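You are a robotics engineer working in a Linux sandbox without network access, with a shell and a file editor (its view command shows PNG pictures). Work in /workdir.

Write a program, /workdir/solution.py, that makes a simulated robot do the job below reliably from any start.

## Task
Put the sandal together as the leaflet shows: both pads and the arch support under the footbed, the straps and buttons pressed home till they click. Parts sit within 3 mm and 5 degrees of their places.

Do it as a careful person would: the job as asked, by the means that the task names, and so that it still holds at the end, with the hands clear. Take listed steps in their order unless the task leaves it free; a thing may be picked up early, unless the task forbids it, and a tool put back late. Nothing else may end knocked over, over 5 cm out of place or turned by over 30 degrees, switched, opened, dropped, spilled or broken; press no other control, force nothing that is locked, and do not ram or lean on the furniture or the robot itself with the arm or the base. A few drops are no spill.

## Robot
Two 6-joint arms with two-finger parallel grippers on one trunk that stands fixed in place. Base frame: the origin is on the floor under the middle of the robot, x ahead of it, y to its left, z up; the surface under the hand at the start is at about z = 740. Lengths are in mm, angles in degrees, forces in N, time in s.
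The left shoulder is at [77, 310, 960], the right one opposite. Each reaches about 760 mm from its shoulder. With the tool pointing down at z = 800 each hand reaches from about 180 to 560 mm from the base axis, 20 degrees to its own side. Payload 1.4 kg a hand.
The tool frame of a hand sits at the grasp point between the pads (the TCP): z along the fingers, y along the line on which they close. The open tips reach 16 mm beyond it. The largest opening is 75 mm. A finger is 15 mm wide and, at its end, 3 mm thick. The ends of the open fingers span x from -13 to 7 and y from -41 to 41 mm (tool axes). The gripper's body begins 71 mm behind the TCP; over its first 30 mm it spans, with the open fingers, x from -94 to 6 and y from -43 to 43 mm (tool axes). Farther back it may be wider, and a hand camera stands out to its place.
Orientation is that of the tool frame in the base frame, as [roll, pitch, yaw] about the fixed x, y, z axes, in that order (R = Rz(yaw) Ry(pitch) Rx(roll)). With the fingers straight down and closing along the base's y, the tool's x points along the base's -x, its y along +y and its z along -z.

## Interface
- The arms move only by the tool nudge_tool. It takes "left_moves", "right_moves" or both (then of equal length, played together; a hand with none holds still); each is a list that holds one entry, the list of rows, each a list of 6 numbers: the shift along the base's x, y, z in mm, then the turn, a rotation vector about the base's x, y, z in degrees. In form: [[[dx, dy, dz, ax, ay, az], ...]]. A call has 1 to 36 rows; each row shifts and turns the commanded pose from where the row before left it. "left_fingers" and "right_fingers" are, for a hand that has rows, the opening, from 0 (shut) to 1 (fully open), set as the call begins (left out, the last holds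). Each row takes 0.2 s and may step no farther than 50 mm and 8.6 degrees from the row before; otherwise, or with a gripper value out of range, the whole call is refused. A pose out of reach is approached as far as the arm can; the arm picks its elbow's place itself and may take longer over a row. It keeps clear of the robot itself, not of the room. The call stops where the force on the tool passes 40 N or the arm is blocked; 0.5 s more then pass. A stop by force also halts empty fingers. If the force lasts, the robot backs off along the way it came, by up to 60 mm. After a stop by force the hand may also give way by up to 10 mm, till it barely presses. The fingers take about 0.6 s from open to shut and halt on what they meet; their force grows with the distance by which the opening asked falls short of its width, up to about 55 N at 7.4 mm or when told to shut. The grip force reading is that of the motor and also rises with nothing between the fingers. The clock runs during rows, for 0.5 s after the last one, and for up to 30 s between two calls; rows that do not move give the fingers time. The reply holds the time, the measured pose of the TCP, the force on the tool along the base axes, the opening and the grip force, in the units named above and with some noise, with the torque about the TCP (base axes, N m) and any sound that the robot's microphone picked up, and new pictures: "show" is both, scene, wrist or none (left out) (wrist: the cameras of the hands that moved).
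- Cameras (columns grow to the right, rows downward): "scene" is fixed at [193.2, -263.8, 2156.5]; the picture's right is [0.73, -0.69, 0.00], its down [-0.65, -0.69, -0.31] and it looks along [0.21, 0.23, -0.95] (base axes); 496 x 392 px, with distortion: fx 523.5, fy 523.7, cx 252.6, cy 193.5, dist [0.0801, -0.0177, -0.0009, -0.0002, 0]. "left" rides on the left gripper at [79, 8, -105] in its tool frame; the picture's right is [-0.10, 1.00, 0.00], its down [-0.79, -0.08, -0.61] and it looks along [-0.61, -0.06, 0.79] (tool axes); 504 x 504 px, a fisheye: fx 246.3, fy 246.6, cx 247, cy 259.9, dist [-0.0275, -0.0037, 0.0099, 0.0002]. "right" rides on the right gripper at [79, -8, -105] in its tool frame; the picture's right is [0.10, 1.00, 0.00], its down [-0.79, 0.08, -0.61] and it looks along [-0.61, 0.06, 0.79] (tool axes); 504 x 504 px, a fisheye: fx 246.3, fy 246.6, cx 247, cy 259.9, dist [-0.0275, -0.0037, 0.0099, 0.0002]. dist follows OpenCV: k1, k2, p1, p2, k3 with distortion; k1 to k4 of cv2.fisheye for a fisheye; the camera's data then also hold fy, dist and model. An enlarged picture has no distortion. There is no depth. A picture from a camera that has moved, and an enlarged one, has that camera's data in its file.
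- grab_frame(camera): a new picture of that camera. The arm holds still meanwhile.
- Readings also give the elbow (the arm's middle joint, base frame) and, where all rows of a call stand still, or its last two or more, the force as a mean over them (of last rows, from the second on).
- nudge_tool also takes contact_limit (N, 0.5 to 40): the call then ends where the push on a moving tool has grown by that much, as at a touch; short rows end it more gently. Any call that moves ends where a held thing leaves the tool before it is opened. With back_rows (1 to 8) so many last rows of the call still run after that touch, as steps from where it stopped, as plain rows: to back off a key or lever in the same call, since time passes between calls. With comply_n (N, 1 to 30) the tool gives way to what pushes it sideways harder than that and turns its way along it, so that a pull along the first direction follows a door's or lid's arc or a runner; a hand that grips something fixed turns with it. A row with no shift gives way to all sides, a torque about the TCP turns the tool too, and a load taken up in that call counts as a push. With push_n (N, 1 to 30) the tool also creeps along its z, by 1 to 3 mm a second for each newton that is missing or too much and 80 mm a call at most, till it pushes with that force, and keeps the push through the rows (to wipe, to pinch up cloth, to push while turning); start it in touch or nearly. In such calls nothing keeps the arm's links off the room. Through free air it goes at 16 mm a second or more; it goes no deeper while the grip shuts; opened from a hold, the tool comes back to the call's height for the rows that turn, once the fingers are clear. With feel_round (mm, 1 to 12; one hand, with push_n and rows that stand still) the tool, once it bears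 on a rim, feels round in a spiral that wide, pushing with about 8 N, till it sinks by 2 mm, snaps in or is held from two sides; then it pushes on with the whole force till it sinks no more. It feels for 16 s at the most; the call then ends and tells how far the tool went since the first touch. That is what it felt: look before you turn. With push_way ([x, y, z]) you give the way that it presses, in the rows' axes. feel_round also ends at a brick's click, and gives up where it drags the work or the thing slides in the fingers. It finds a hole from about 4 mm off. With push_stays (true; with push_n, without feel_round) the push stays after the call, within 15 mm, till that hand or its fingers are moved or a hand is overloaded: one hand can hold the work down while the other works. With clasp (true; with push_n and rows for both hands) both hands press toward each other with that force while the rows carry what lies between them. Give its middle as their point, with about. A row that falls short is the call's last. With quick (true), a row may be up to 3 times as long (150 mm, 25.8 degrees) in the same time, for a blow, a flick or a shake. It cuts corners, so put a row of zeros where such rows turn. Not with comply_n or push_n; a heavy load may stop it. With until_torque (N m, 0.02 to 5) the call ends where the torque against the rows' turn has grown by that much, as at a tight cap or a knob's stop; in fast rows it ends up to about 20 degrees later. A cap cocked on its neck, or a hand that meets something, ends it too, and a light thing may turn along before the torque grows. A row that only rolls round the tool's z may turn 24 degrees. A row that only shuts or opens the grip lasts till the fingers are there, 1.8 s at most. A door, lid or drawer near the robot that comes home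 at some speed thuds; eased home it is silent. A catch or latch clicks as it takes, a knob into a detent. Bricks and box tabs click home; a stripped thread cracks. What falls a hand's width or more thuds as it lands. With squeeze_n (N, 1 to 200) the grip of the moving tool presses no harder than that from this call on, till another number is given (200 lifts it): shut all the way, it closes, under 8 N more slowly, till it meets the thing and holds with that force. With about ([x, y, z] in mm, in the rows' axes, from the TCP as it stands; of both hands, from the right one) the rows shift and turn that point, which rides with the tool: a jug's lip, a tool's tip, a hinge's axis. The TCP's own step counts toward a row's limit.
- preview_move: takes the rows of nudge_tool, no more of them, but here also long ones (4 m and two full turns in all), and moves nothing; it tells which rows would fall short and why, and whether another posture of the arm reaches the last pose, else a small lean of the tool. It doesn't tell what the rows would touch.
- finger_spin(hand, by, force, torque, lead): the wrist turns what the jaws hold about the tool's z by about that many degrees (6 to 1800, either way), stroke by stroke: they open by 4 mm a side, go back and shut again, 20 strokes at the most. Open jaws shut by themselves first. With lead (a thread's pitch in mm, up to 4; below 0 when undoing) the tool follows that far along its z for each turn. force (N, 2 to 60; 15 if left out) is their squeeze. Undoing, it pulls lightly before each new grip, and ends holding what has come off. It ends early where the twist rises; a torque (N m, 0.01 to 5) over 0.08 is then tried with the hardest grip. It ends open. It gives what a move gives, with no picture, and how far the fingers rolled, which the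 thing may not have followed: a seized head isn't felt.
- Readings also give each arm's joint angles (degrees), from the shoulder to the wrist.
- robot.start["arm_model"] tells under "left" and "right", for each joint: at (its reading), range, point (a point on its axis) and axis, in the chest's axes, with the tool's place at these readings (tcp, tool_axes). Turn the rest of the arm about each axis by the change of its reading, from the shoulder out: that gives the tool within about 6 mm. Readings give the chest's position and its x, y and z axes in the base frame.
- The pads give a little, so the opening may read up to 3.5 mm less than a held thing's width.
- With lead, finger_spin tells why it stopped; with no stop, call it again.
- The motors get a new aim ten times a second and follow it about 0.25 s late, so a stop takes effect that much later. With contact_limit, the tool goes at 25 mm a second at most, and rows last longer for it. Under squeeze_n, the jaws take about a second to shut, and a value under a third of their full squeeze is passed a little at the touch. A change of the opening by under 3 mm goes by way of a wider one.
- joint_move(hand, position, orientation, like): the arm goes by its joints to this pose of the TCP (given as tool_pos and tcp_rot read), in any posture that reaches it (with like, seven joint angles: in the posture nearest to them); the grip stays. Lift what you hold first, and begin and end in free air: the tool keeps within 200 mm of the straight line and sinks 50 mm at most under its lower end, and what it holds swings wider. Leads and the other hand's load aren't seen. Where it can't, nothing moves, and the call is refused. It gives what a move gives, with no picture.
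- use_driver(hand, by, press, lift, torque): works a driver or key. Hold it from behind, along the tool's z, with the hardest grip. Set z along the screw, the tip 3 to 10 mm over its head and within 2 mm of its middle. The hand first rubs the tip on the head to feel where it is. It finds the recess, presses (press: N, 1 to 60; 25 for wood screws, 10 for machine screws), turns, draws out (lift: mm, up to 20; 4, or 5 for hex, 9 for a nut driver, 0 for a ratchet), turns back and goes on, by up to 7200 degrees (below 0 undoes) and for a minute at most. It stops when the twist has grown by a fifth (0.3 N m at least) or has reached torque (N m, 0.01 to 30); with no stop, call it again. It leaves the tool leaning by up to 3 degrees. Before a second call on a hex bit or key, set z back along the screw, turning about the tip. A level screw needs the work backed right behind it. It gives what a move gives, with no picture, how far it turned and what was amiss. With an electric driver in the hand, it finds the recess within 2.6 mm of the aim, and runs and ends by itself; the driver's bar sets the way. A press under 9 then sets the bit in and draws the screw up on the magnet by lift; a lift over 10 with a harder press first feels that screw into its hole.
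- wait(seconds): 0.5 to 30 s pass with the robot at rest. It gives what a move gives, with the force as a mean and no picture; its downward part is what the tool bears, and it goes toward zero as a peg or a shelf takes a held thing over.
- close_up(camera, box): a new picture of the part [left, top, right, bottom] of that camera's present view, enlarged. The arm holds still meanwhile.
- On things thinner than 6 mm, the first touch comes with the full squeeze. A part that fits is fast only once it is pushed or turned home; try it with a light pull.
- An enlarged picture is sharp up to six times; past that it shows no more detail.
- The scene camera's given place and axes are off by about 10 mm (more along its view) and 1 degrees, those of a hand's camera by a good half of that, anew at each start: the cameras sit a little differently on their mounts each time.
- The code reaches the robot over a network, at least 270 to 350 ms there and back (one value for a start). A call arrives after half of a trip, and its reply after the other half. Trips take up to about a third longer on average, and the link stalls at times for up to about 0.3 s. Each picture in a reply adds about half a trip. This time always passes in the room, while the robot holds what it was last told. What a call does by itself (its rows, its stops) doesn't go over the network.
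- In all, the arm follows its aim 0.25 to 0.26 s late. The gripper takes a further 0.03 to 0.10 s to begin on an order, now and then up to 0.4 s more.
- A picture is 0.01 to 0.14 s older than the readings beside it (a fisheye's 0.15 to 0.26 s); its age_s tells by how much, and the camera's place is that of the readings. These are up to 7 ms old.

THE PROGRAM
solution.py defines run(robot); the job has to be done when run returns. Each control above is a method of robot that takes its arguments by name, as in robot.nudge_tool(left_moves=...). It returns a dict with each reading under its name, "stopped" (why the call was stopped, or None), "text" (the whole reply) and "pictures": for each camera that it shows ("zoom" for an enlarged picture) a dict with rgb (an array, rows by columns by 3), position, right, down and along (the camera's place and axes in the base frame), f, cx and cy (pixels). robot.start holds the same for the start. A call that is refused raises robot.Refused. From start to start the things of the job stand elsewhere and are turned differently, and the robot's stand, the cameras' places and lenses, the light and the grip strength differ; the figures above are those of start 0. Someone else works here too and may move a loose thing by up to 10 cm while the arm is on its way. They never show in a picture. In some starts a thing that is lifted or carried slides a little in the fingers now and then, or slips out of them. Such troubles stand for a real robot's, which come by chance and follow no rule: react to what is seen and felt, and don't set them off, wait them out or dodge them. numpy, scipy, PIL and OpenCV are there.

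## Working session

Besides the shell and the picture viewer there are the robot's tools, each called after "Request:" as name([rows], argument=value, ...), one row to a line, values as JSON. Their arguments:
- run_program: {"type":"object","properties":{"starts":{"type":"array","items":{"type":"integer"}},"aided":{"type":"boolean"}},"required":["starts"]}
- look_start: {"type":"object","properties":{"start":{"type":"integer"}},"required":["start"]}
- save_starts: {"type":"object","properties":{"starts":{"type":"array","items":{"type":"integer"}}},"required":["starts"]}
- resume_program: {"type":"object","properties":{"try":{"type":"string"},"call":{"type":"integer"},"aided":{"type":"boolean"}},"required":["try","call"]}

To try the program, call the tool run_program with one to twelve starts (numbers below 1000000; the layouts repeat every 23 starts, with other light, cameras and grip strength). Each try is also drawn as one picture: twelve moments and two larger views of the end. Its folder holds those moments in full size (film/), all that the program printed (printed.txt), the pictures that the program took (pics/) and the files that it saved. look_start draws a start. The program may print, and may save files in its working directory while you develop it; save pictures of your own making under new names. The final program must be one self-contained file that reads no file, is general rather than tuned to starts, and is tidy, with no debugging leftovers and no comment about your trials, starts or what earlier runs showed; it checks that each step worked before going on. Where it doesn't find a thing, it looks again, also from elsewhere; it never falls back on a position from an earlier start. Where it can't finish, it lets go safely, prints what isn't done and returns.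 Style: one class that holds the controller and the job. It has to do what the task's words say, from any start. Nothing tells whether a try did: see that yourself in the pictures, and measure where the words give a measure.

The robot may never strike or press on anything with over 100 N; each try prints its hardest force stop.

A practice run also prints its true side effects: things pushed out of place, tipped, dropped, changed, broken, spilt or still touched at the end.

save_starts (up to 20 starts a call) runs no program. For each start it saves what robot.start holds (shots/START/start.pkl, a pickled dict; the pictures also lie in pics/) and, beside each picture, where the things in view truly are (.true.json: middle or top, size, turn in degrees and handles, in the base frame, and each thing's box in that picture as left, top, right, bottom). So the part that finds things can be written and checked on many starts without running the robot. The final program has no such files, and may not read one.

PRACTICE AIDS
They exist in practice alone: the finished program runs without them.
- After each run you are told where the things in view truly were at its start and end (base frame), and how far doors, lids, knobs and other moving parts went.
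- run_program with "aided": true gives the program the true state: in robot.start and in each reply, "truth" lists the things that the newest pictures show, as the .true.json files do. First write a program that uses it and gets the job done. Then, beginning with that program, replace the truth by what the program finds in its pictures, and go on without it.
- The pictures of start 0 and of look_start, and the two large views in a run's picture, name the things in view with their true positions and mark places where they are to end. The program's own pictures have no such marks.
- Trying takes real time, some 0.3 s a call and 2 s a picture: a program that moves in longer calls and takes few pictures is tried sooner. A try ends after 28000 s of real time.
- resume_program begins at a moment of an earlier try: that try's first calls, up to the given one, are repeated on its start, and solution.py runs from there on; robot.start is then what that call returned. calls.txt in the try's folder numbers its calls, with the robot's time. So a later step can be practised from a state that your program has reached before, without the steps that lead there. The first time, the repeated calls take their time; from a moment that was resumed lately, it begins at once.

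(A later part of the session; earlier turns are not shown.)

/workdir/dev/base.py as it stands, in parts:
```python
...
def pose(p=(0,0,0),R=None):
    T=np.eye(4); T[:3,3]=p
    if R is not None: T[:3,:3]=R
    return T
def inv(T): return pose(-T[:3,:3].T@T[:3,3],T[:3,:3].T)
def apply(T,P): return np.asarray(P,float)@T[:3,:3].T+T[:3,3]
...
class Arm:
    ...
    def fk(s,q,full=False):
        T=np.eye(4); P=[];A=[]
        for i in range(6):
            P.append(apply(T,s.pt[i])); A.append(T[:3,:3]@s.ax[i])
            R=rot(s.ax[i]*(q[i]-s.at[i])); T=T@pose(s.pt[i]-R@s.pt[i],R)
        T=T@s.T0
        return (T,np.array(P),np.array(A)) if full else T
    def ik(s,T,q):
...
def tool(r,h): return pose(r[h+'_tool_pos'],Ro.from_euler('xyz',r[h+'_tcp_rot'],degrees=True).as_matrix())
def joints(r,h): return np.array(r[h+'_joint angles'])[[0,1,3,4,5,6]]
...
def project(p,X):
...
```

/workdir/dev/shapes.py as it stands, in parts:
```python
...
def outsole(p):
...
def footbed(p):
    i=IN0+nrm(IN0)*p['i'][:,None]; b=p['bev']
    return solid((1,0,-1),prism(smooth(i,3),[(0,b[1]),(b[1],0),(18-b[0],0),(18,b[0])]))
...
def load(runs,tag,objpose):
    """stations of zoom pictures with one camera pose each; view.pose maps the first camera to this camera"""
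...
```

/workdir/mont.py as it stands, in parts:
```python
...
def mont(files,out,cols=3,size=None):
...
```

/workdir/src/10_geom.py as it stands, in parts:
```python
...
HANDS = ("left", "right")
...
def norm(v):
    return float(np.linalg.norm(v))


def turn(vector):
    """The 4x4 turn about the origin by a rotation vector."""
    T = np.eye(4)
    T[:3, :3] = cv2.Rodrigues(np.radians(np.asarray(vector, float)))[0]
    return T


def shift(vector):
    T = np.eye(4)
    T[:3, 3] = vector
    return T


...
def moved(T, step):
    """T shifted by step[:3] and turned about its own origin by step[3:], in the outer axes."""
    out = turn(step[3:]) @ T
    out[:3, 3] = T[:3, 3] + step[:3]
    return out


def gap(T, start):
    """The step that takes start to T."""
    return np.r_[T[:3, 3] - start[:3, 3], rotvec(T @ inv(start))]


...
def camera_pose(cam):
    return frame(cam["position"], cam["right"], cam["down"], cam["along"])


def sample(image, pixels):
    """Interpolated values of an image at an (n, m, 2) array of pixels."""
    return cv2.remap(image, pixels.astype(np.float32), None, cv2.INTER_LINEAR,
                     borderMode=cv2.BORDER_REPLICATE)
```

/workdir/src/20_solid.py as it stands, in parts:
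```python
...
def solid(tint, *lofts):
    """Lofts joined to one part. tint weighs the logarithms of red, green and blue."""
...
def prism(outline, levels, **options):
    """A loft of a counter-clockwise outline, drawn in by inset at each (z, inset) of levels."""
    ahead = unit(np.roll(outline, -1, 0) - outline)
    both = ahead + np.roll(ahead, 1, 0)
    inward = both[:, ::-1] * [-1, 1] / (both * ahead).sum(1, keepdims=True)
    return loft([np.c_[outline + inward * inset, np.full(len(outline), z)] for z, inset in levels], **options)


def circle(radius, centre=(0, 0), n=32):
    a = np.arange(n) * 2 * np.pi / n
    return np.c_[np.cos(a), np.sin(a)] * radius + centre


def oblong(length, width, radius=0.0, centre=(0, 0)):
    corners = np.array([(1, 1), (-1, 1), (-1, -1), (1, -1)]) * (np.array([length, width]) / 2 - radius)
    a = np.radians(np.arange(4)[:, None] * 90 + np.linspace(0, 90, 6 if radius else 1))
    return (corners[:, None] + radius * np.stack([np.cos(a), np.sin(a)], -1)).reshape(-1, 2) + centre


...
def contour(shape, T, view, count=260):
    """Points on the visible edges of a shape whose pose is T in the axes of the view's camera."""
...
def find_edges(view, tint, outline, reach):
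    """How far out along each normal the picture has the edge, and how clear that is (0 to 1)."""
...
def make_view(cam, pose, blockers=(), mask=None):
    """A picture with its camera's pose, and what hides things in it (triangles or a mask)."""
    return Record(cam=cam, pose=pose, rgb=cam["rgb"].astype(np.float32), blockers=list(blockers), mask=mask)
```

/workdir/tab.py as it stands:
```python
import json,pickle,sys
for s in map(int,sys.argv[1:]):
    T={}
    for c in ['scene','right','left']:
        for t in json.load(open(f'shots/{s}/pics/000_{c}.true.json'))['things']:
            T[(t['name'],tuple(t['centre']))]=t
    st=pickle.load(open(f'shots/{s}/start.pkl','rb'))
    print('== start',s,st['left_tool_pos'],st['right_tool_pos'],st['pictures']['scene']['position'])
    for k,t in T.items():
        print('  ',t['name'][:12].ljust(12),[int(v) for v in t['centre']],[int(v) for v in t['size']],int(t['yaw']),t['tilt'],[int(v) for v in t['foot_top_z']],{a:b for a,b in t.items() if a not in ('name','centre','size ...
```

View /workdir/start0/pics/000_scene.png

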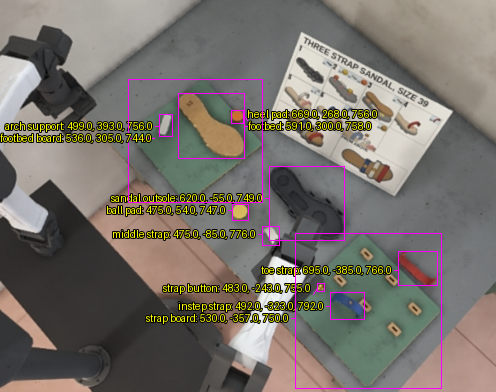

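```bash
cd /workdir && cat dev/m_fing.py && cat mont.py && python3 tab.py 0 29 && ls runs/008_start29 runs/008_start29/pics | head -60
```

```text
exec(open('/workdir/dev/shapes.py').read())
def tool(r,h): return shift(r[h+'_tool_pos'])@np.block([[Rotation.from_euler('xyz',r[h+'_tcp_rot'],degrees=True).as_matrix(),np.zeros((3,1))],[np.zeros((1,3)),np.ones((1,1))]])
ZL=np.array([16,14.8,8,0,-8,-16,-26,-38,-50.])
P0=dict(z=ZL,xn=[5,7,7.5,8,8,8.5,9,9,9.5],xf=[-4,-5.2,-11,-18,-24,-32,-41,-52,-66],yo=[2,2.3,3,4.2,5.6,7.25,11.3,16.3,21.5],yi=[0,0,0,0,.2,.6,1,1.4,2.])
def finger(p,s,w):
    return loft([[(xn,s*(w/2+yi),z),(xn,s*(w/2+yo),z),(xf,s*(w/2+yi+(yo-yi)*.5),z),(xf,s*(w/2+yi),z)] for z,xn,xf,yo,yi in zip(*[p[k] for k in('z','xn','xf','yo','yi')])],sign=-1)
def fingers(p,w):
    sh=solid(G,finger(p,1,w),finger(p,-1,w)); sh.sign[(sh.V[sh.edges][:,:,2]<-45).any(1)|((sh.V[sh.edges][:,:,2]<-20).any(1)&(sh.V[sh.edges][:,:,0]<-20).any(1))]=0
    if w<5: sh.sign[(np.abs(sh.V[sh.edges][:,:,1])<w/2+1.5).all(1)]=0
    return sh
st=[]
for run in sorted(glob.glob('/workdir/runs/008*')):
    D=pickle.load(open(run+'/log.pkl','rb'))
    for h in HANDS:
        vs=[]
        for e in D['log']:
            if e['tag']=='finger' and e['name']=='close_up' and e['k']['camera']==h:
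                v=make_view(e['r']['pictures']['zoom'],np.eye(4)); v.w=e['last'][h+'_gripper_width']; vs.append(v); M=inv(tool(e['last'],h))@camera_pose(v.cam)
            elif e['tag']=='finger' and h in e['r']['pictures']:
                v=make_view(e['r']['pictures'][h],np.eye(4)); v.w=e['last'][h+'_gripper_width']; vs.append(v)
        M=frame([79.2,7.9*(1 if h=='left' else -1),-104.8],*M[:3,:3].T)
        st.append([vs,inv(M),inv(M)])
print([v.w for v in st[0][0]])
p={k:np.array(v,float) for k,v in P0.items()}
for s in st:
    v=s[0][3]; s[1],sc=search(v,fingers(p,v.w),s[1],50)
    d=apply(s[1],[0,0,0])-apply(s[2],[0,0,0]); s[1]=shift(d)@s[2]
p0={k:v.copy() for k,v in p.items()}
keys=[(k,i) for k in('xn','xf','yo','yi') for i in range(9)]+[('z',1)]; n=len(keys); sg=np.array([{'yi':.1 if i<5 else 1,'z':1}.get(k,4) for k,i in keys]); N=n+6*len(st)+8*len(st); OFF=np.zeros((len(st),4,2))
for s,M in zip(st,pickle.load(open('/workdir/dev/fing.pkl','rb'))[1]): s[1]=inv(M)
for reach in [10,8,8,8,6,6,6,4,4,4,3,3,3,2,2,2]:
    H=np.zeros((N,N)); Js=[];rs=[];ws=[]
    for si,(views,T,Tn) in enumerate(st):
        for vi,v in enumerate(views):
            sh=fingers(p,v.w); sh0=sh.V.copy(); half=len(sh.V)//2; sh.V[:half,1]+=OFF[si,vi//2,0]; sh.V[half:,1]+=OFF[si,vi//2,1]
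            if si==0 and v is views[0]:
                dV=[]
                for k,i in keys:
                    q=dict(p); q[k]=p[k].copy(); q[k][i]+=.01; dV.append((fingers(q,v.w).V-sh0)/.01)
                dV=np.array(dV)
            c=contour(sh,T,v,200); off,w=find_edges(v,sh.tint,c,max(2,reach*(.4 if 'dist' in v.cam else 1))); Xc=apply(T,c.P)
            g=np.stack([((project(v.cam,Xc+.01*a)-c.u)*c.n).sum(1)/.01 for a in np.eye(3)],1); go=g@T[:3,:3]
            J=np.zeros((len(off),N)); E=sh.edges[c.edge]
            J[:,:n]=np.einsum('pnk,nk->np',dV[:,E[:,0]]*(1-c.t)+dV[:,E[:,1]]*c.t,go)
            J[:,n+6*si:n+6*si+6]=np.c_[go,np.radians(np.cross(c.P-inv(T)[:3,3],go))]
            k=n+6*len(st)+8*si+vi//2*2; J[:,k]=go[:,1]*(E[:,0]<half); J[:,k+1]=go[:,1]*(E[:,0]>=half)
            Js.append(J);rs.append(off);ws.append(w)
    J=np.vstack(Js);r=np.concatenate(rs);w=np.concatenate(ws); x=np.zeros(N)
    pr=np.r_[1/sg**2,np.tile([1/3.**2]*3+[1/.4**2]*3,len(st)),np.full(OFF.size,1/.3**2)]; x0=np.r_[[p0[k][i]-p[k][i] for k,i in keys],np.concatenate([gap(inv(T),inv(Tn)) for _,T,Tn in st]),-OFF.ravel()]
    for _ in range(4):
        W=w/(1+((r-J@x)/max(.5,reach/4))**2)/max(1,reach/3)**2*.2
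        x=np.linalg.solve(J.T@(J*W[:,None])+np.diag(pr),J.T@(W*r)+pr*x0)
    for (k,i),d in zip(keys,x): p[k][i]+=d
    OFF+=x[-OFF.size:].reshape(OFF.shape)
    for si,s in enumerate(st): s[1]=inv(moved(inv(s[1]),-x[n+6*si:n+6*si+6]))
e=np.abs(r-J@x); print(np.median(e[w>.5]),np.mean(e[w>.5]<1))
for k in p: print(k,p[k])
for s,o in zip(st,OFF): print(gap(inv(s[1]),inv(s[2])),o.ravel())
pickle.dump((p,[inv(s[1]) for s in st]),open('/workdir/dev/fing.pkl','wb'))
mont([draw(v,fingers(p,v.w),s[1]) for s in (st[0],st[5]) for v in [s[0][k] for k in(0,1,5,7)]],'/workdir/pics/a.png',4)
import cv2,sys,numpy as np
def mont(files,out,cols=3,size=None):
    ims=[cv2.imread(f) if isinstance(f,str) else f for f in files]
    if size: ims=[cv2.resize(i,(size,int(size*i.shape[0]/i.shape[1])),interpolation=cv2.INTER_AREA if size<i.shape[1] else cv2.INTER_CUBIC) for i in ims]
    h=max(i.shape[0] for i in ims); w=max(i.shape[1] for i in ims)
    rows=(len(ims)+cols-1)//cols
    M=np.zeros((rows*h,cols*w,3),np.uint8)
    for k,i in enumerate(ims):
        M[k//cols*h:k//cols*h+i.shape[0],k%cols*w:k%cols*w+i.shape[1]]=i
        if isinstance(files[k],str): cv2.putText(M,files[k].split('/')[-1][:-4],(k%cols*w+3,k//cols*h+12),0,0.45,(0,255,255),1)
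    cv2.imwrite(out,M)
if __name__=='__main__':
    mont(sys.argv[4:],sys.argv[1],int(sys.argv[2]),int(sys.argv[3]) or None)
== start 0 [265.7, 453.1, 1007.4] [352.1, -179.7, 958.2] [ 193.2 -263.8 2156.5]
   sandal outso [620, -55, 749] [263, 117, 19] -93 0 [740, 759] 
   heel pad     [669, 268, 756] [34, 34, 14] -96 0 [749, 763] 
   ball pad     [475, 54, 747] [42, 42, 14] -180 0 [740, 754] 
   arch support [499, 393, 756] [66, 22, 14] -149 0 [749, 763] 
   footbed      [591, 300, 758] [252, 92, 18] -93 0 [749, 767] 
   instep strap [492, -323, 792] [22, 81, 86] -166 0 [749, 835] 
   middle strap [475, -85, 776] [22, 107, 72] 164 0 [740, 812] 
   toe strap    [695, -385, 766] [22, 105, 53] -178 179 [739, 794] 
   strap button [483, -243, 755] [20, 20, 12] 9 0 [749, 761] 
   strap button [458, -178, 746] [20, 20, 12] -131 0 [740, 752] 
   strap board  [530, -357, 750] [280, 280, 20] -92 0 [740, 760] 
   footbed boar [536, 305, 744] [280, 280, 9] -95 0 [740, 749] 
== start 29 [276.2, 187.8, 1018.1] [277.8, -438.4, 957.1] [ 171.3  -18.1 1898.4]
   sandal outso [451, 14, 749] [263, 117, 19] 2 0 [740, 759] 
   heel pad     [464, 212, 754] [34, 34, 14] -36 28 [736, 771] 
   ball pad     [374, 242, 756] [42, 42, 14] -12 0 [749, 763] 
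   arch support [544, 234, 747] [66, 22, 14] -101 0 [740, 754] 
   footbed      [503, 426, 758] [252, 92, 18] -179 0 [749, 767] 
   instep strap [600, -453, 751] [22, 81, 86] 90 90 [740, 762] 
   middle strap [518, -143, 780] [22, 107, 72] -74 5 [740, 821] 
   toe strap    [387, -408, 771] [22, 105, 53] 98 5 [740, 802] 
   strap button [260, -248, 755] [20, 20, 12] 180 0 [749, 761] 
   strap button [327, -103, 746] [20, 20, 12] -134 0 [740, 752] 
   strap board  [388, -262, 750] [280, 280, 20] -90 0 [740, 760] 
   footbed boar [388, 358, 744] [280, 280, 9] -90 0 [740, 749] 
runs/008_start29:
calls.txt
film
film.png
log.pkl
pics
printed.txt
solution.py

runs/008_start29/pics:
000_left.json
000_left.png
000_right.json
000_right.png
000_scene.json
000_scene.png
004_right.json
004_right.png
006_zoom.json
006_zoom.png
007_right.json
007_right.png
008_zoom.json
008_zoom.png
009_right.json
009_right.png
010_zoom.json
010_zoom.png
012_right.json
012_right.png
013_zoom.json
013_zoom.png
014_right.json
014_right.png
015_right.json
015_right.png
017_right.json
017_right.png
018_right.json
018_right.png
020_right.json
020_right.png
021_right.json
021_right.png
023_right.json
023_right.png
024_right.json
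024_right.png
025_right.json
025_right.png
028_right.json
028_right.png
030_right.json
030_right.png
032_right.json
032_right.png
033_right.json
033_right.png
035_right.json
035_right.png
```

```bash
cd /workdir && rm -f dev/*.pkl.bak && python3 - <<'E'
import pickle
exec(open('/workdir/dev/shapes.py').read())
o=pickle.load(open('dev/out.pkl','rb'))[0]; f=pickle.load(open('dev/foot.pkl','rb')); s=pickle.load(open('dev/straps.pkl','rb'))
print(type(f),len(f),type(s), list(s.keys()) if isinstance(s,dict) else len(s))
f=f[0]
ps={k:v[0] for k,v in s.items()}
pickle.dump(dict(out=o,foot=f,straps=ps),open('dev/params.pkl','wb'))
for k,v in ps.items(): print(k,v)
print(o); print(f)
E
python3 mont.py pics/a.png 3 0 runs/008_start29/pics/0{14,15,17,21,25,30}_right.png
```

```text
<class 'tuple'> 2 <class 'dict'> ['toe strap', 'middle strap', 'instep strap']
toe strap {'arch': array([49.79, 50.01, 15.08,  2.99,  5.02,  3.44, 24.7 ]), 'tab': array([ 9.87, 13.88,  3.94,  1.13]), 'bev': array([1.1]), 'w': array([22.]), 'd': array([-0.03, -0.03, -0.02, -0.06, -0.19, -0.18, -0.15, -0.19, -0.  , -0.02,  0.02,  0.13]), 'asym': array([-0.01, -0.02, -0.03,  0.  , -0.05, -0.03, -0.02,  0.01,  0.01,  0.02,  0.01]), 'stud': array([ 2.7, 53. ,  1.2,  0. ])}
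middle strap {'arch': array([51.13, 63.22, 14.34,  2.94,  4.91,  3.46, 25.5 ]), 'tab': array([ 9.58, 13.87,  4.02,  1.14]), 'bev': array([0.91]), 'w': array([22.]), 'd': array([-0.06, -0.08,  0.05, -0.01, -0.09, -0.07, -0.  , -0.04, -0.03, -0.02, -0.06,  0.08]), 'asym': array([-0.02, -0.02,  0.02, -0.1 , -0.12, -0.11,  0.02, -0.01, -0.04, -0.04,  0.  ]), 'stud': array([ 2.7, 72. ,  1.2,  0. ])}
instep strap {'arch': array([38.13, 77.53, 14.1 ,  2.92,  5.04,  3.62, 25.65]), 'tab': array([10.  , 14.06,  3.92,  1.22]), 'bev': array([1.01]), 'w': array([22.]), 'd': array([-0.  , -0.05,  0.01,  0.02,  0.04,  0.03, -0.04, -0.06,  0.03,  0.02, -0.08,  0.08]), 'asym': array([-0.  ,  0.04,  0.03,  0.06,  0.14,  0.14,  0.17,  0.1 ,  0.09,  0.02,  0.01]), 'stud': array([ 2.7, 86. ,  1.2,  0. ])}
{'o': array([ 0.39,  0.43,  0.73,  1.19,  0.86,  0.92,  1.25,  1.04,  0.31, -0.06,  0.74,  0.39,  0.15,  0.16,  0.96, -0.04,  0.14,  0.28,  0.16, -0.45, -0.18,  0.29, -0.22, -0.34, -0.11, -0.3 , -0.51,
       -0.52, -0.48, -0.72,  0.02,  0.09,  0.03, -0.37, -0.46,  0.33,  1.18,  0.54,  0.14,  0.07,  0.36,  0.45,  0.49,  0.41,  0.42,  0.85,  0.43,  0.84,  0.35,  0.52,  0.25, -0.07,  0.37,  0.71,
        0.38,  0.36,  0.05,  0.11, -0.67, -0.09,  0.34, -0.18,  0.45, -0.09, -0.38, -0.46, -0.64, -0.45, -0.38, -0.17,  0.06]), 'i': array([-0.44, -0.3 ,  0.25,  0.53,  0.41,  0.89,  0.62,  0.48,  0.19,  0.28,  0.09, -0.19, -0.42, -0.32,  0.16, -0.29, -0.44, -0.2 ,  0.65,  0.33,  0.57,  0.6 ,  0.46, -0.35, -0.02,  0.63, -0.15,
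       -0.01, -0.38, -0.64, -0.67, -1.01, -1.08, -0.78]), 'floor': array([10.93]), 'bev': array([1.77, 1.78]), 'slot': array([14.84,  4.88,  1.73]), 'heel': array([-89.43,   0.1 ,  17.64]), 'ball': array([57.18,  0.15, 21.64]), 'arch': array([-16.62,  -7.94,  67.22,  23.41,   8.13]), 'slots': array([ -4.66,  -7.72,  76.01,  39.21,  -1.15, 101.96,  83.1 ,   1.74,  99.88])}
{'i': array([-0.98, -0.88, -0.25, -0.21, -0.41, -0.08, -0.26, -0.37, -0.7 , -0.55, -0.75, -1.02, -1.45, -1.32, -0.86, -1.24, -1.37, -1.04, -0.08, -0.43, -0.1 , -0.11, -0.26, -1.09, -0.84, -0.21, -1.07,
       -0.97, -1.39, -1.61, -1.61, -1.86, -1.7 , -1.32]), 'bev': array([1.64, 1.  ])}
```

View /workdir/pics/a.png

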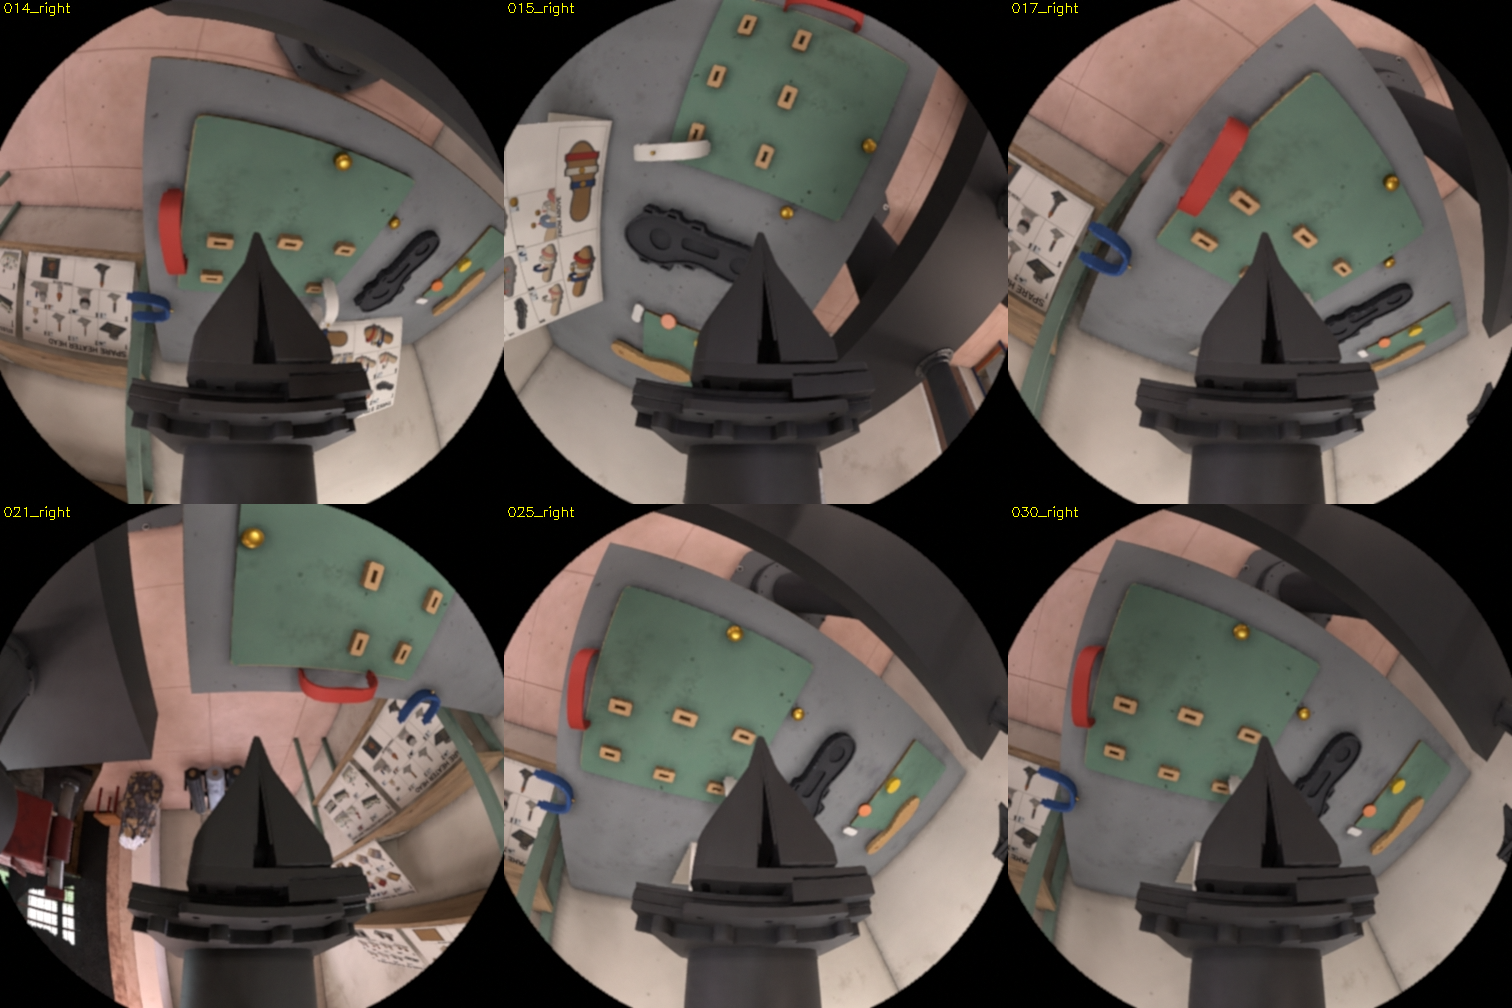

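```bash
cd /workdir && rm dev/out.pkl dev/foot.pkl dev/straps.pkl && cat > dev/m_kin.py <<'E'
exec(open('/workdir/dev/shapes.py').read())
import base
PR=pickle.load(open('/workdir/dev/params.pkl','rb'))
OUT=outsole(PR['out']); FOOT=footbed(PR['foot'])
OUT.sign[np.abs(OUT.sign)>0]*= (OUT.sign[np.abs(OUT.sign)>0]<0)
BOARD=solid((-.5,1,-.5),prism(oblong(280,280),[(8.99,0),(9,0)],caps=(False,False)))
run=sys.argv[1]
D=pickle.load(open(run+'/log.pkl','rb'))
tr=D['start']['truth']
objs=[]
for t in tr:
    T=shift([*t['centre'][:2],t['foot_top_z'][0]])@turn(Z*t['yaw'])
    if 'board' in t['name']: objs.append([t['name'],BOARD,T,T.copy()])
    if 'outsole' in t['name']: objs.append([t['name'],OUT,T,T.copy()])
    if t['name']=='footbed' and t['tilt']==0: objs.append([t['name'],FOOT,T,T.copy()])
def mask(cam):
    m=np.zeros((504,504),np.uint8); cv2.fillPoly(m,[np.array([(252,215),(170,320),(165,365),(105,365),(105,504),(395,504),(395,350),(345,350),(335,310)])],1)
    m[cam['rgb'].max(2)<6]=1; m=cv2.dilate(m,np.ones((9,9),np.uint8)); return m
V=[]
for e in D['log']:
    if e['tag']=='kin' and e['r']['pictures']:
        h=list(e['r']['pictures'])[0]; cam=e['r']['pictures'][h]; v=make_view(cam,camera_pose(cam),mask=mask(cam)); v.h=h; v.e=e; v.read=v.pose.copy(); V.append(v)
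def rsearch(v):
    P=[];N=[];Gs=[]
    s=np.arange(-7,7.1,1.); R=np.stack(np.meshgrid(s,s,s),-1).reshape(-1,3); Rm=Rotation.from_rotvec(R,degrees=True).as_matrix(); sc=np.zeros(len(R))
    for name,sh,T,_ in objs:
        C=inv(v.pose)@T; c=contour(sh,C,v,60)
        if len(c.u)<5: continue
        L=cv2.GaussianBlur(np.log(v.rgb+6)@sh.tint,(0,0),2.5); g=np.dstack([cv2.Sobel(L,-1,1,0),cv2.Sobel(L,-1,0,1)])/8; g=g/(np.linalg.norm(g,axis=2,keepdims=True)+.01); g[v.mask>0]=0
        Q=np.einsum('rij,nj->rni',Rm,apply(C,c.P)); U=project(v.cam,Q.reshape(-1,3)).reshape(len(R),-1,2)
        sc+=-(sample(g,U)*c.n*c.sign[:,None]).sum((1,2))*(1 if sh is BOARD else .4)
    v.pose=v.pose@inv(turn(R[sc.argmax()]))
def rows(v,reach):
    out=[]
    for oi,(name,sh,T,_) in enumerate(objs):
        C=inv(v.pose)@T; c=contour(sh,C,v,160)
        if len(c.u)<5: continue
        off,w=find_edges(v,sh.tint*(1.5 if sh is BOARD else 1),c,reach); Xc=apply(C,c.P); Xw=apply(T,c.P)
        g=np.stack([((project(v.cam,Xc+.01*a)-c.u)*c.n).sum(1)/.01 for a in np.eye(3)],1)@v.pose[:3,:3].T
        out.append((oi,-np.c_[g,np.radians(np.cross(Xw-v.pose[:3,3],g))],np.c_[g,np.radians(np.cross(Xw-T[:3,3],g))],off,w))
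    return out
def solve(reach,free):
    N=6*len(objs)+6*len(V); R=[(vi,*r) for vi,v in enumerate(V) for r in rows(v,reach)]; x=np.zeros(N)
    pr=np.zeros(N); x0=np.zeros(N); no=6*len(objs)
    for oi,o in enumerate(objs): pr[6*oi:6*oi+6]=np.array([11,11,400,1e4,1e4,11])*(1 if free else 1e5); x0[6*oi:6*oi+6]=gap(o[3],o[2])
    for vi,v in enumerate(V): pr[no+6*vi:no+6*vi+6]=[1/15**2]*3+[1/4**2]*3; x0[no+6*vi:no+6*vi+6]=gap(v.read,v.pose)
    for it in range(4):
        H=np.diag(pr); b=pr*x0
        for v in V: v.n=0; v.m=0
        for vi,oi,Jc,Jo,r,w in R:
            idx=np.r_[6*oi+np.arange(6),no+6*vi+np.arange(6)]; J=np.c_[Jo,Jc]; e=r-J@x[idx]
            W=w/(1+(e/max(.4,reach/4))**2)/max(1,reach/3)**2
            H[np.ix_(idx,idx)]+=J.T@(J*W[:,None]); b[idx]+=J.T@(W*r); V[vi].n+=((np.abs(e)<.7)&(w>.3)).sum(); V[vi].m+=len(e)
        x=np.linalg.solve(H,b)
    for oi,o in enumerate(objs): o[2]=moved(o[2],x[6*oi:6*oi+6])
    for vi,v in enumerate(V): v.pose=moved(v.pose,x[no+6*vi:no+6*vi+6]); v.H=H[no+6*vi:no+6*vi+6,no+6*vi:no+6*vi+6]
for v in V: rsearch(v)
for reach in(12,10,8,6,4): solve(reach,False)
for reach in(4,3,2,2): solve(reach,True)
for o in objs: print(o[0],gap(o[2],o[3]))
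res=[]
for v in V:
    sd=np.sqrt(np.diag(np.linalg.inv(v.H)))
    res.append(dict(h=v.h,true=v.pose,read=v.read,H=v.H,n=v.n,m=v.m,last=v.e['last'],cmd=v.e['cmd']))
    if len(sys.argv)>2: print(v.h[0],v.n,v.m,gap(v.pose,v.read),sd.round(1)[:3])
pickle.dump((res,D['start']['arm_model']),open(run+'/kin.pkl','wb'))
ims=[]
for v in V[::8][:6]:
    a=v.cam['rgb'][:,:,::-1].copy()
    for name,sh,T,_ in objs:
        for u in contour(sh,inv(v.pose)@T,v,160).u: cv2.circle(a,(int(u[0]*16+.5),int(u[1]*16+.5)),10,(0,255,0),-1,cv2.LINE_AA,4)
    ims.append(a)
mont(ims,'/workdir/pics/a.png',3)
E
export OMP_NUM_THREADS=1; time python3 dev/m_kin.py runs/008_start29 v
```

```text
sandal outsole [ 0.66  0.18  0.1  -0.    0.01 -0.08]
footbed [-0.28  0.5  -0.02  0.   -0.   -0.39]
strap board [-0.56 -0.66 -0.07 -0.01 -0.   -0.1 ]
footbed board [ 0.23 -0.04 -0.01  0.01  0.   -0.07]
r 397 493 [ 4.7  -7.65 -3.95 -3.63  0.33  4.5 ] [0.5 0.4 0.8]
r 303 344 [11.56 14.09  5.53 -3.46 -1.92  4.84] [2.4 0.7 0.4]
r 282 355 [ 9.03 -2.9  -0.15 -3.48 -0.16  5.28] [1.3 0.4 0.9]
r 179 202 [13.25 10.55  5.4  -3.58 -2.61  4.14] [1.3 0.7 0.9]
r 247 293 [-11.17  -7.24 -12.08  -3.01  -1.8    5.48] [1.4 1.1 1.1]
r 64 82 [-16.73  -1.08  -8.76  -2.89   1.6    4.48] [2.7 5.  3.4]
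r 67 74 [-5.28 -1.2  -1.95 -2.83  2.2   4.06] [9.4 5.7 3. ]
r 88 105 [-11.11  -4.86  -7.67  -4.34   1.14   3.52] [5.6 5.2 5. ]
r 379 449 [ 7.66 -5.76 -6.96 -2.5  -1.97  5.4 ] [1.  0.5 0.6]
r 347 417 [ 6.94 -4.61 -6.42 -2.21 -1.5   6.1 ] [1.  0.5 0.6]
r 361 450 [ 8.49 -6.01 -7.38 -2.44 -2.14  5.6 ] [1.  0.5 0.6]
r 330 385 [ -6.78  -8.71 -10.82  -3.48  -2.25   5.15] [0.9 0.5 0.9]
r 284 324 [ 9.07 -2.22  4.58 -4.59 -0.3   3.47] [1.  0.5 0.9]
r 193 220 [12.58  0.85 -3.65 -2.06 -1.74  6.12] [2.3 0.7 0.6]
r 273 345 [  4.39 -11.75  -3.51  -2.18   0.23   5.61] [0.9 0.7 0.7]
r 314 385 [12.09 -6.66 -1.24 -4.42 -2.4   3.76] [0.5 0.5 0.8]
r 118 130 [11.31  5.87  2.48 -3.42 -1.01  5.08] [1.6 1.8 1. ]
r 226 291 [ -8.59 -10.14  -7.69  -3.71  -1.09   5.22] [1.2 0.5 0.6]
r 172 239 [-12.73  -4.35  -9.35  -2.17  -1.56   5.5 ] [1.3 0.8 0.7]
r 219 252 [ 0.82 -6.54 -0.08 -2.51  1.11  4.52] [1.4 0.9 1. ]
r 220 257 [ 1.97 -6.27  0.36 -2.39  1.58  5.26] [1.3 0.9 1. ]
r 202 237 [ 0.65 -7.53  0.46 -2.92  0.63  4.64] [1.6 0.9 1. ]
r 242 272 [-12.59  -3.18 -11.19  -2.09  -1.31   5.97] [2.  1.2 0.5]
r 75 95 [-16.73 -10.63  -6.36  -3.33   0.44   4.54] [4.2 4.9 1.8]
r 207 257 [-1.32 -9.86 -5.58 -3.96 -1.25  4.48] [0.8 0.5 0.5]
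r 389 478 [  4.58 -10.57  -4.62  -4.49  -1.23   3.43] [0.6 0.5 0.7]
r 71 88 [ 0.72  2.3   1.9  -2.09 -0.06  4.42] [6.7 1.3 1.9]
r 222 247 [13.66  7.16  6.32 -4.19 -2.77  4.22] [1.5 0.9 0.9]
r 242 289 [11.07 -3.69 -0.88 -3.76 -1.94  5.2 ] [1.3 0.4 0.9]
r 101 113 [10.85  5.54 -1.8  -1.75 -0.56  6.01] [4.8 2.5 2.1]
l 277 339 [ 0.1   7.92 16.76 -0.73 -0.38  1.02] [1.3 1.2 0.6]
l 453 527 [-11.76   2.92  11.2   -0.06   0.8    0.71] [0.7 0.6 0.6]
l 385 458 [-11.6    6.37  10.37  -0.44   0.19   1.21] [0.6 0.3 0.4]
l 425 492 [-10.51   6.67  11.35   0.53   1.01   0.3 ] [0.4 0.4 0.5]
l 151 226 [ 6.71 17.61 23.01  0.18  1.63  0.69] [1.5 1.6 1.5]
l 438 508 [-9.85  7.52 10.91 -0.03  0.28  0.94] [1.1 0.6 0.5]
l 292 345 [-2.54  3.87 14.28 -0.55  0.03  1.14] [1.  0.4 0.5]
l 407 485 [-6.89  8.91 11.72  0.5   0.61  0.67] [0.6 0.4 0.4]
l 271 315 [-8.51 -3.79 12.6  -0.93  0.48  0.61] [1.1 1.  0.8]
l 264 309 [-8.01 -4.63 13.49 -1.01  0.75  0.68] [1.2 1.  0.9]
l 273 314 [-8.34 -2.83 13.32 -1.06  0.29  0.71] [1.1 0.9 0.8]
l 407 478 [-7.44  2.85 13.83 -0.24  0.06  1.28] [0.6 0.6 0.6]
l 146 183 [-4.06 12.62  8.89  0.77 -0.66  1.28] [1.4 0.7 1.5]
l 239 285 [-5.89 -2.81 15.54 -0.1   0.31  0.65] [1.2 1.  0.3]
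l 229 295 [-2.78 -6.21 14.75 -0.06  1.2   0.25] [2.  1.1 0.4]
l 439 504 [-0.02  6.35 15.06  0.56  0.19  0.87] [0.7 0.4 0.3]
l 390 465 [-6.59 10.   10.14 -0.    0.73  0.93] [0.7 0.3 0.4]
l 262 295 [-9.52 -4.   13.78 -0.51  0.47  0.44] [1.5 1.  0.6]
l 300 369 [-6.4   9.38 12.57  0.02  0.25  1.21] [0.6 0.6 0.7]
l 358 445 [-5.96 10.8  12.23  0.63  0.14  0.8 ] [0.5 0.5 0.6]
l 353 446 [-5.76 10.81 12.57  0.61  0.37  0.9 ] [0.5 0.5 0.6]
l 361 445 [-6.12  9.82 11.86  0.31  0.15  0.93] [0.5 0.5 0.6]
l 142 229 [-1.27  1.68 20.61 -1.89  1.14  0.82] [1.8 1.2 0.4]
l 234 272 [-11.66  -7.28  12.54  -0.96   0.41   0.69] [1.4 0.7 0.6]
l 473 542 [-6.2   6.63 13.64  0.41  0.37  1.21] [0.6 0.5 0.5]
l 269 316 [-1.94 14.32  9.24 -1.46 -0.65  1.34] [1.3 1.  0.9]
l 213 270 [-0.59  0.19 16.04  0.49  1.06  0.38] [1.4 0.9 0.6]
l 274 310 [-7.49 -8.48 11.37 -1.19  0.55  1.13] [0.7 1.4 1.2]
l 279 326 [-6.17  7.74 11.61 -0.65 -0.69  1.23] [1.6 1.  1.1]
l 304 363 [-1.06  8.18 13.48 -0.16 -0.02  0.71] [1.5 0.8 0.4]
real	0m23.311s
user	0m20.393s
sys	0m2.773s
```

```bash
cd /workdir && export OMP_NUM_THREADS=1; (for s in 3 6 26; do python3 dev/m_kin.py runs/008_start$s >/dev/null; done) & (for s in 41 52; do python3 dev/m_kin.py runs/008_start$s > /dev/null; done); wait
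cat > dev/m_kin2.py <<'E'
exec(open('/workdir/dev/shapes.py').read())
import base
from scipy.optimize import least_squares
runs=sorted(glob.glob('/workdir/runs/008*')); MO=pickle.load(open('/workdir/dev/fing.pkl','rb'))[1]
sets=[]
for ri,run in enumerate(runs):
    res,am=pickle.load(open(run+'/kin.pkl','rb'))
    for hi,h in enumerate(HANDS):
        arm=base.Arm(am[h],np.array([0,0,960.])); L=[]; prev=None
        for r in res:
            if r['h']!=h: continue
            q=base.joints(r['last'],h); r['q']=q; r['dq']=q-prev if prev is not None else q*0; prev=q
            r['tool']=base.tool(r['last'],h); T,P,A=arm.fk(q,True); r['P']=P; r['A']=A
            r['qc']=arm.ik(r['cmd'][h],q)[0]
            r['cam']=r['tool']@MO[2*ri+hi]
            r['e']=gap(r['true'],r['cam'])
            r['ok']=r['n']>150 and r['n']>.7*r['m'] and np.abs(r['e'][:3]).max()<45
            L.append(r)
        sets.append((run,h,L))
def Jq(r): 
    c=r['cam'][:3,3]; return np.vstack([np.radians(np.cross(r['A'],c-r['P'])).T,r['A'].T])
def Jm(r):
    R=r['cam'][:3,:3]; J=np.zeros((6,6)); J[:3,:3]=R; J[3:,3:]=R; return J
def Jb(r):
    c=r['cam'][:3,3]-[60,300*(1 if r['h']=='left' else -1),960]; J=np.eye(6); J[:3,3:]=np.radians(np.cross(np.eye(3),c)).T; return J
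def grav(r):
    P,A=r['P'],r['A']; t=r['tool'][:3,3]; w=P[5]
    ms=[(1,(P[1]+P[2])/2,2.),(2,(P[2]+P[3])/2,1.),(3,P[3],.4),(4,P[4],.4),(5,w*.5+t*.5,.8)]
    return np.array([sum(m*np.cross(c-P[j],-Z)@A[j] for k,c,m in ms if k>=j) for j in range(6)])*9.81e-3
def fit(L,model):
    L=[r for r in L if r['ok']]; Js=[];pr=None
    for r in L:
        b=[];p=[]
        if 'q' in model: b.append(Jq(r)); p+=[3]*6
        if 'm' in model: b.append(Jm(r)); p+=[1.5]*3+[.6]*3
        if 'b' in model: b.append(Jb(r)); p+=[5]*3+[1]*3
        if 'g' in model: b.append(Jq(r)*grav(r)); p+=[.5]*6
        if 's' in model: b.append(Jq(r)*(r['q']-[0,15,90,75,90,0])); p+=[.02]*6
        if 'd' in model: b.append(Jq(r)*np.tanh((r['qc']-r['q'])/.1)); p+=[.5]*6
        if 'l' in model: b.append(Jq(r)*np.sign(r['dq'])); p+=[.5]*6
        Js.append(np.hstack(b)); pr=np.array(p,float)
    Ws=[np.linalg.inv(np.linalg.inv(r['H'])*.3+Jq(r)@Jq(r).T*.1**2) for r in L]
    w=np.ones(len(L))
    for _ in range(5):
        H=np.diag(1/pr**2)+sum(J.T@W@J*k for J,W,k in zip(Js,Ws,w)); x=np.linalg.solve(H,sum(J.T@W@r['e']*k for J,W,r,k in zip(Js,Ws,L,w)))
        E=np.array([r['e']-J@x for J,r in zip(Js,L)]); chi=np.array([e@W@e for e,W in zip(E,Ws)]); w=1/(1+chi/40)
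    tip=np.array([e[:3]+np.radians(np.cross(e[3:],r['tool'][:3,3]-r['cam'][:3,3])) for e,r in zip(E,L)])
    return x,np.median(chi),np.median(np.abs(tip),0),np.median(np.abs(E[:,3:]),0),E,L
if __name__=='__main__':
  for model in ['q','qm','qmb','qmg','qms','qmd','qml','qmgd','qmgdb','qmgdbs']:
    R=[fit(L,model) for _,_,L in sets]; print(model,np.mean([r[1] for r in R]).round(1),np.mean([r[2] for r in R],0),np.mean([r[3] for r in R],0))
  for run,h,L in sets:
    r=fit(L,'qmgd'); print(run[-7:],h,len(r[5]),r[0],r[1].round(1))
E
python3 dev/m_kin2.py
```

```text
q 39.8 [1.33 1.49 0.95] [0.28 0.3  0.24]
qm 32.9 [1.23 1.19 0.9 ] [0.25 0.27 0.25]
qmb 15.3 [0.75 0.66 0.61] [0.15 0.22 0.24]
qmg 27.7 [1.13 1.23 0.72] [0.23 0.24 0.25]
qms 25.1 [1.03 0.98 0.7 ] [0.21 0.26 0.19]
qmd 27.2 [1.11 1.11 0.9 ] [0.24 0.24 0.15]
qml 28.1 [1.22 1.06 0.97] [0.22 0.24 0.14]
qmgd 23.8 [1.09 1.12 0.7 ] [0.21 0.23 0.15]
qmgdb 7.8 [0.61 0.59 0.47] [0.11 0.16 0.13]
qmgdbs 7.2 [0.57 0.55 0.45] [0.11 0.14 0.11]
start26 left 27 [ 0.28  0.6  -2.51  1.    1.   -1.38  0.08  0.37 -0.26 -0.17  0.07  0.13  0.   -0.03  0.36  0.26  0.62  0.1   0.07  0.13  0.03 -0.08 -0.33 -0.21] 18.7
start26 right 17 [ 0.26 -1.75  0.63 -1.72  0.6   0.95  0.39  2.12 -1.6   0.14 -0.04 -0.16  0.    0.11  0.16  0.04  0.27  0.02 -0.2  -0.04  0.02 -0.09 -0.07 -0.22] 14.7
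start29 left 27 [-0.4   0.06 -0.62  0.24 -0.49 -0.15  0.62  0.32 -1.35 -0.19  0.08 -0.24  0.   -0.02  0.12  0.27 -0.01  0.09 -0.02 -0.06 -0.01 -0.1  -0.21 -0.23] 16.3
start29 right 23 [ 1.52 -0.18  0.72  0.02  3.15 -3.51  1.23  0.1   1.85 -0.37  0.36 -0.43  0.   -0.01 -0.14  0.74 -0.49  0.08  0.    0.01  0.01 -0.21 -0.22 -0.23] 23.8
_start3 left 24 [ 0.29  0.62 -2.11  0.75  1.16 -1.3   0.1   2.69  0.06 -0.28 -0.05  0.04  0.    0.    0.33  0.34  0.21 -0.3  -0.02 -0.17 -0.03  0.07 -0.01 -0.13] 31.5
_start3 right 23 [ 0.27 -1.64  2.11 -1.52  0.46  0.54  0.2   1.12 -2.69 -0.3   0.02 -0.05  0.    0.09 -0.18  0.86  0.23  0.29  0.02 -0.02 -0.06 -0.05 -0.2  -0.28] 17.5
start41 left 29 [-0.84  1.39 -3.69  1.5  -2.07 -2.84  0.39  0.57 -0.29 -0.11 -0.05  0.03  0.   -0.04  0.46  0.32  0.17 -0.3  -0.07  0.04  0.07 -0.13 -0.2  -0.28] 20.7
start41 right 22 [ 0.36 -4.07  4.32 -3.86 -0.19  0.3   0.09  2.2  -4.01 -0.28  0.05  0.02  0.    0.18 -0.14  0.59  0.42  0.35  0.07 -0.09 -0.16 -0.15 -0.12 -0.21] 18.0
start52 left 27 [-0.48  0.67 -1.91  0.74 -0.53 -0.06  0.2  -1.02 -0.44 -0.34  0.05 -0.03  0.   -0.02  0.2   0.39 -0.06  0.15  0.03 -0.03 -0.03 -0.09 -0.22 -0.18] 15.0
start52 right 14 [ 1.52 -0.55 -0.24  0.07  3.67 -3.14  1.38 -0.69  2.35 -0.57  0.53 -0.41  0.    0.04  0.05  0.57 -0.71 -0.05 -0.17 -0.04 -0.05  0.04 -0.29 -0.14] 63.5
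_start6 left 28 [-0.33  0.04 -1.05  0.19 -0.37 -0.16  0.63  0.74 -0.48 -0.25  0.   -0.28  0.   -0.01  0.2   0.34  0.61  1.06  0.04  0.02 -0.01 -0.   -0.02 -0.11] 19.3
_start6 right 17 [ 1.64  0.12 -1.83 -0.35  3.48 -3.41  0.13  2.42 -1.96 -0.28  0.19 -0.1   0.    0.08  0.27  0.04 -0.67 -0.02  0.07 -0.17 -0.11 -0.05 -0.18 -0.28] 27.1
```

```bash
cd /workdir && export OMP_NUM_THREADS=1; cat > dev/m_kin3.py <<'E'
__name__='x'
exec(open('/workdir/dev/m_kin2.py').read())
X_=[]
for run,h,L in sets:
    r=fit(L,'qmgdb'); x=r[0]; X_.append(x); print(run[-7:],h[0],'q',x[:6],'m',x[6:12],'b',x[12:18],'g',x[19:23],r[1].round(1))
X_=np.array(X_); print('mean',X_.mean(0).reshape(-1,6)); print('sd',X_.std(0).reshape(-1,6))
r=sets[3][2][0]; print(grav(r), r['q'],r['qc'])
E
python3 dev/m_kin3.py
```

```text
start26 l q [ 0.33  0.3  -0.77  0.96  1.23 -1.39] m [ 0.36  0.36 -1.   -0.19  0.02 -0.05] b [ 4.21 -1.01 -1.74 -0.34 -1.08 -0.04] g [0.05 0.19 0.36 0.86] 8.1
start26 r q [ 0.12 -0.59  0.7  -1.08  0.45  0.86] m [ 0.52  1.35 -1.14  0.1   0.06 -0.13] b [-2.33 -0.11 -2.88 -0.07 -0.6   0.01] g [ 0.05 -0.04  0.33  0.49] 8.3
start29 l q [-0.16 -0.08  0.12 -0.16 -0.55  0.15] m [ 0.42  0.26 -1.27 -0.12  0.08 -0.17] b [ 2.63  1.31  1.04 -0.09 -0.72  0.02] g [0.04 0.12 0.51 0.57] 6.9
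start29 r q [ 0.73 -0.17  1.53 -0.51  3.06 -4.59] m [-0.18  0.98  0.62 -0.08  0.17 -0.04] b [ 1.14  6.01 -0.18  0.09 -0.91  0.08] g [ 0.04 -0.12  0.79  0.46] 8.9
_start3 l q [ 0.12 -0.36  0.92  0.58  1.05 -1.59] m [ 0.39  2.13 -1.94 -0.12  0.01 -0.1 ] b [ 5.7  -2.21 -1.5  -0.01 -0.77 -0.01] g [0.05 0.   0.69 0.32] 7.2
_start3 r q [ 0.05 -0.24 -0.32 -1.41  0.48  0.34] m [ 0.15  0.47 -1.22 -0.22  0.09  0.03] b [-4.11  0.35  1.14  0.04 -0.45  0.01] g [0.05 0.13 0.5  0.46] 10.7
start41 l q [-0.75  0.64 -0.93  1.49 -2.27 -2.85] m [ 0.53  1.24 -1.35 -0.12 -0.09 -0.1 ] b [ 4.43 -0.63 -3.16  0.15 -0.72  0.08] g [0.   0.12 0.49 0.74] 7.9
start41 r q [-0.14  0.62 -0.83 -2.55 -0.54 -0.23] m [-0.04  0.97 -2.45 -0.25  0.07  0.08] b [-13.71  -0.87  -0.22  -0.28  -0.68  -0.02] g [0.02 0.03 0.45 0.61] 6.4
start52 l q [-0.2   0.66 -0.91  0.37 -0.45  0.19] m [ 0.09 -0.77 -0.15 -0.24  0.01 -0.07] b [ 2.05  1.5   0.45 -0.15 -0.8   0.02] g [0.02 0.15 0.5  0.81] 7.9
start52 r q [ 0.48 -0.91  1.34 -0.67  3.15 -4.46] m [-0.08  1.38 -0.75 -0.43  0.36  0.05] b [ 1.72  7.86 -1.77 -0.23 -0.84  0.05] g [0.06 0.01 0.51 0.54] 9.3
_start6 l q [-0.14  0.19  0.67 -0.12 -0.54  0.1 ] m [ 0.54  0.8  -0.98 -0.03 -0.05 -0.26] b [ 2.75  1.11 -0.06  0.03 -0.89  0.02] g [ 0.01 -0.    0.66  1.15] 6.1
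_start6 r q [ 0.75  0.42  0.62 -1.86  3.19 -4.31] m [-0.34  1.74 -2.46 -0.27  0.27  0.13] b [ 0.34  6.32  3.51  0.03 -1.31  0.08] g [0.05 0.21 0.21 0.8 ] 5.6
mean [[ 0.1   0.04  0.18 -0.41  0.69 -1.48]
 [ 0.2   0.91 -1.17 -0.16  0.08 -0.05]
 [ 0.4   1.64 -0.45 -0.07 -0.81  0.03]
 [ 0.    0.04  0.07  0.5   0.65  0.2 ]
 [-0.03 -0.01 -0.01 -0.09 -0.14 -0.21]]
sd [[0.41 0.49 0.87 1.13 1.66 1.97]
 [0.29 0.73 0.84 0.13 0.12 0.11]
 [5.01 3.14 1.81 0.15 0.21 0.04]
 [0.   0.02 0.1  0.15 0.22 0.23]
 [0.04 0.03 0.05 0.04 0.04 0.05]]
[ 0.    4.13  5.09  0.22  0.13 -0.03] [-21.2  -5.9 130.   48.2  75.2 -23.5] [-21.18  -5.91 130.27  48.18  74.64 -23.8 ]
```

```bash
cd /workdir
cat dev/ex.py; python3 - <<'E'
import pickle,collections
for r in ['006_start6','006_start7','006_start10','007_start29','007_start30','007_start33']:
    D=pickle.load(open(f'/workdir/runs/{r}/log.pkl','rb'))
    print(r,collections.Counter(e['tag'] for e in D['log'] if e['name']=='close_up'))
print([t for t in D['start']['truth'] if 'leaf' in t['name']], {t['name'] for t in D['start']['truth']})
E
```

```text
import sys,pickle,glob,cv2,numpy as np
sys.path.insert(0,'/workdir')
from mont import mont
def zooms(run,tag=None):
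    L=pickle.load(open(f'/workdir/runs/{run}/log.pkl','rb'))['log']
    return [(i,e) for i,e in enumerate(L) if e['name']=='close_up' and (tag is None or e['tag']==tag)]
def im(run,i,e):
    a=e['r']['pictures']['zoom']['rgb'][:,:,::-1].copy(); cv2.putText(a,f'{run[-2:]}:{i}',(3,14),0,0.5,(0,255,255),1); return a
if __name__=='__main__':
    mont([im(r,i,e) for r in sys.argv[4].split(',') for t in sys.argv[5:] for i,e in zooms(r,t)],sys.argv[1],int(sys.argv[2]),int(sys.argv[3]) or None)
from base import *
def rectify(p,F,x0,x1,y0,y1,s,C=None,g=1,grid=10):
    xs=np.arange(x0,x1,1/s); ys=np.arange(y1,y0,-1/s); X,Y=np.meshgrid(xs,ys)
    P=apply(inv(campose(p) if C is None else C)@F,np.c_[X.ravel(),Y.ravel(),0*X.ravel()])
    u=project(p,P).astype('float32').reshape(*X.shape,2)
    a=cv2.remap(np.clip(p['rgb'][:,:,::-1]*float(g),0,255).astype('uint8'),u[...,0],u[...,1],cv2.INTER_CUBIC)
    if grid:
        for x in range(x0//grid*grid,x1,grid):
            for y in range(y0//grid*grid,y1,grid): cv2.circle(a,(int((x-x0)*s),int((y1-y)*s)),2 if x%50==0 and y%50==0 else 1,(0,255,255) if x and y else (0,0,255),-1)
    return a
006_start6 Counter({'toe strap': 6, 'footbed': 4, 'middle strap': 4, 'sandal outsole': 3, 'finger': 3, 'instep strap': 2, 'strap button': 2, 'heel pad': 2, 'ball pad': 2, 'arch support': 1})
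006_start7 Counter({'instep strap': 6, 'middle strap': 5, 'sandal outsole': 1})
006_start10 Counter({'toe strap': 4, 'strap button': 3})
007_start29 Counter({'sandal outsole': 23, 'footbed': 14, 'instep strap': 4})
007_start30 Counter({'middle strap': 15})
007_start33 Counter({'toe strap': 12})
[{'name': 'sandal leaflet', 'centre': [579.0, -489.0, 873.0], 'size': [420.0, 193.0, 265.0], 'yaw': -134.0, 'tilt': 0, 'foot_top_z': [740.0, 1005.0]}] {'arch support', 'ball pad', 'middle strap', 'instep strap', 'footbed', 'strap button', 'sandal outsole', 'strap board', 'toe strap', 'footbed board', 'sandal leaflet', 'heel pad'}
```

```bash
cd /workdir && python3 dev/ex.py pics/a.png 4 380 006_start6,006_start10 "strap button" "heel pad" "ball pad" "arch support"; python3 mont.py pics/b.png 3 0 shots/{2,5,10,13,15,20}/pics/000_scene.png; ls shots/2/pics
```

```text
000_left.json
000_left.png
000_left.true.json
000_right.json
000_right.png
000_right.true.json
000_scene.json
000_scene.png
000_scene.true.json
```

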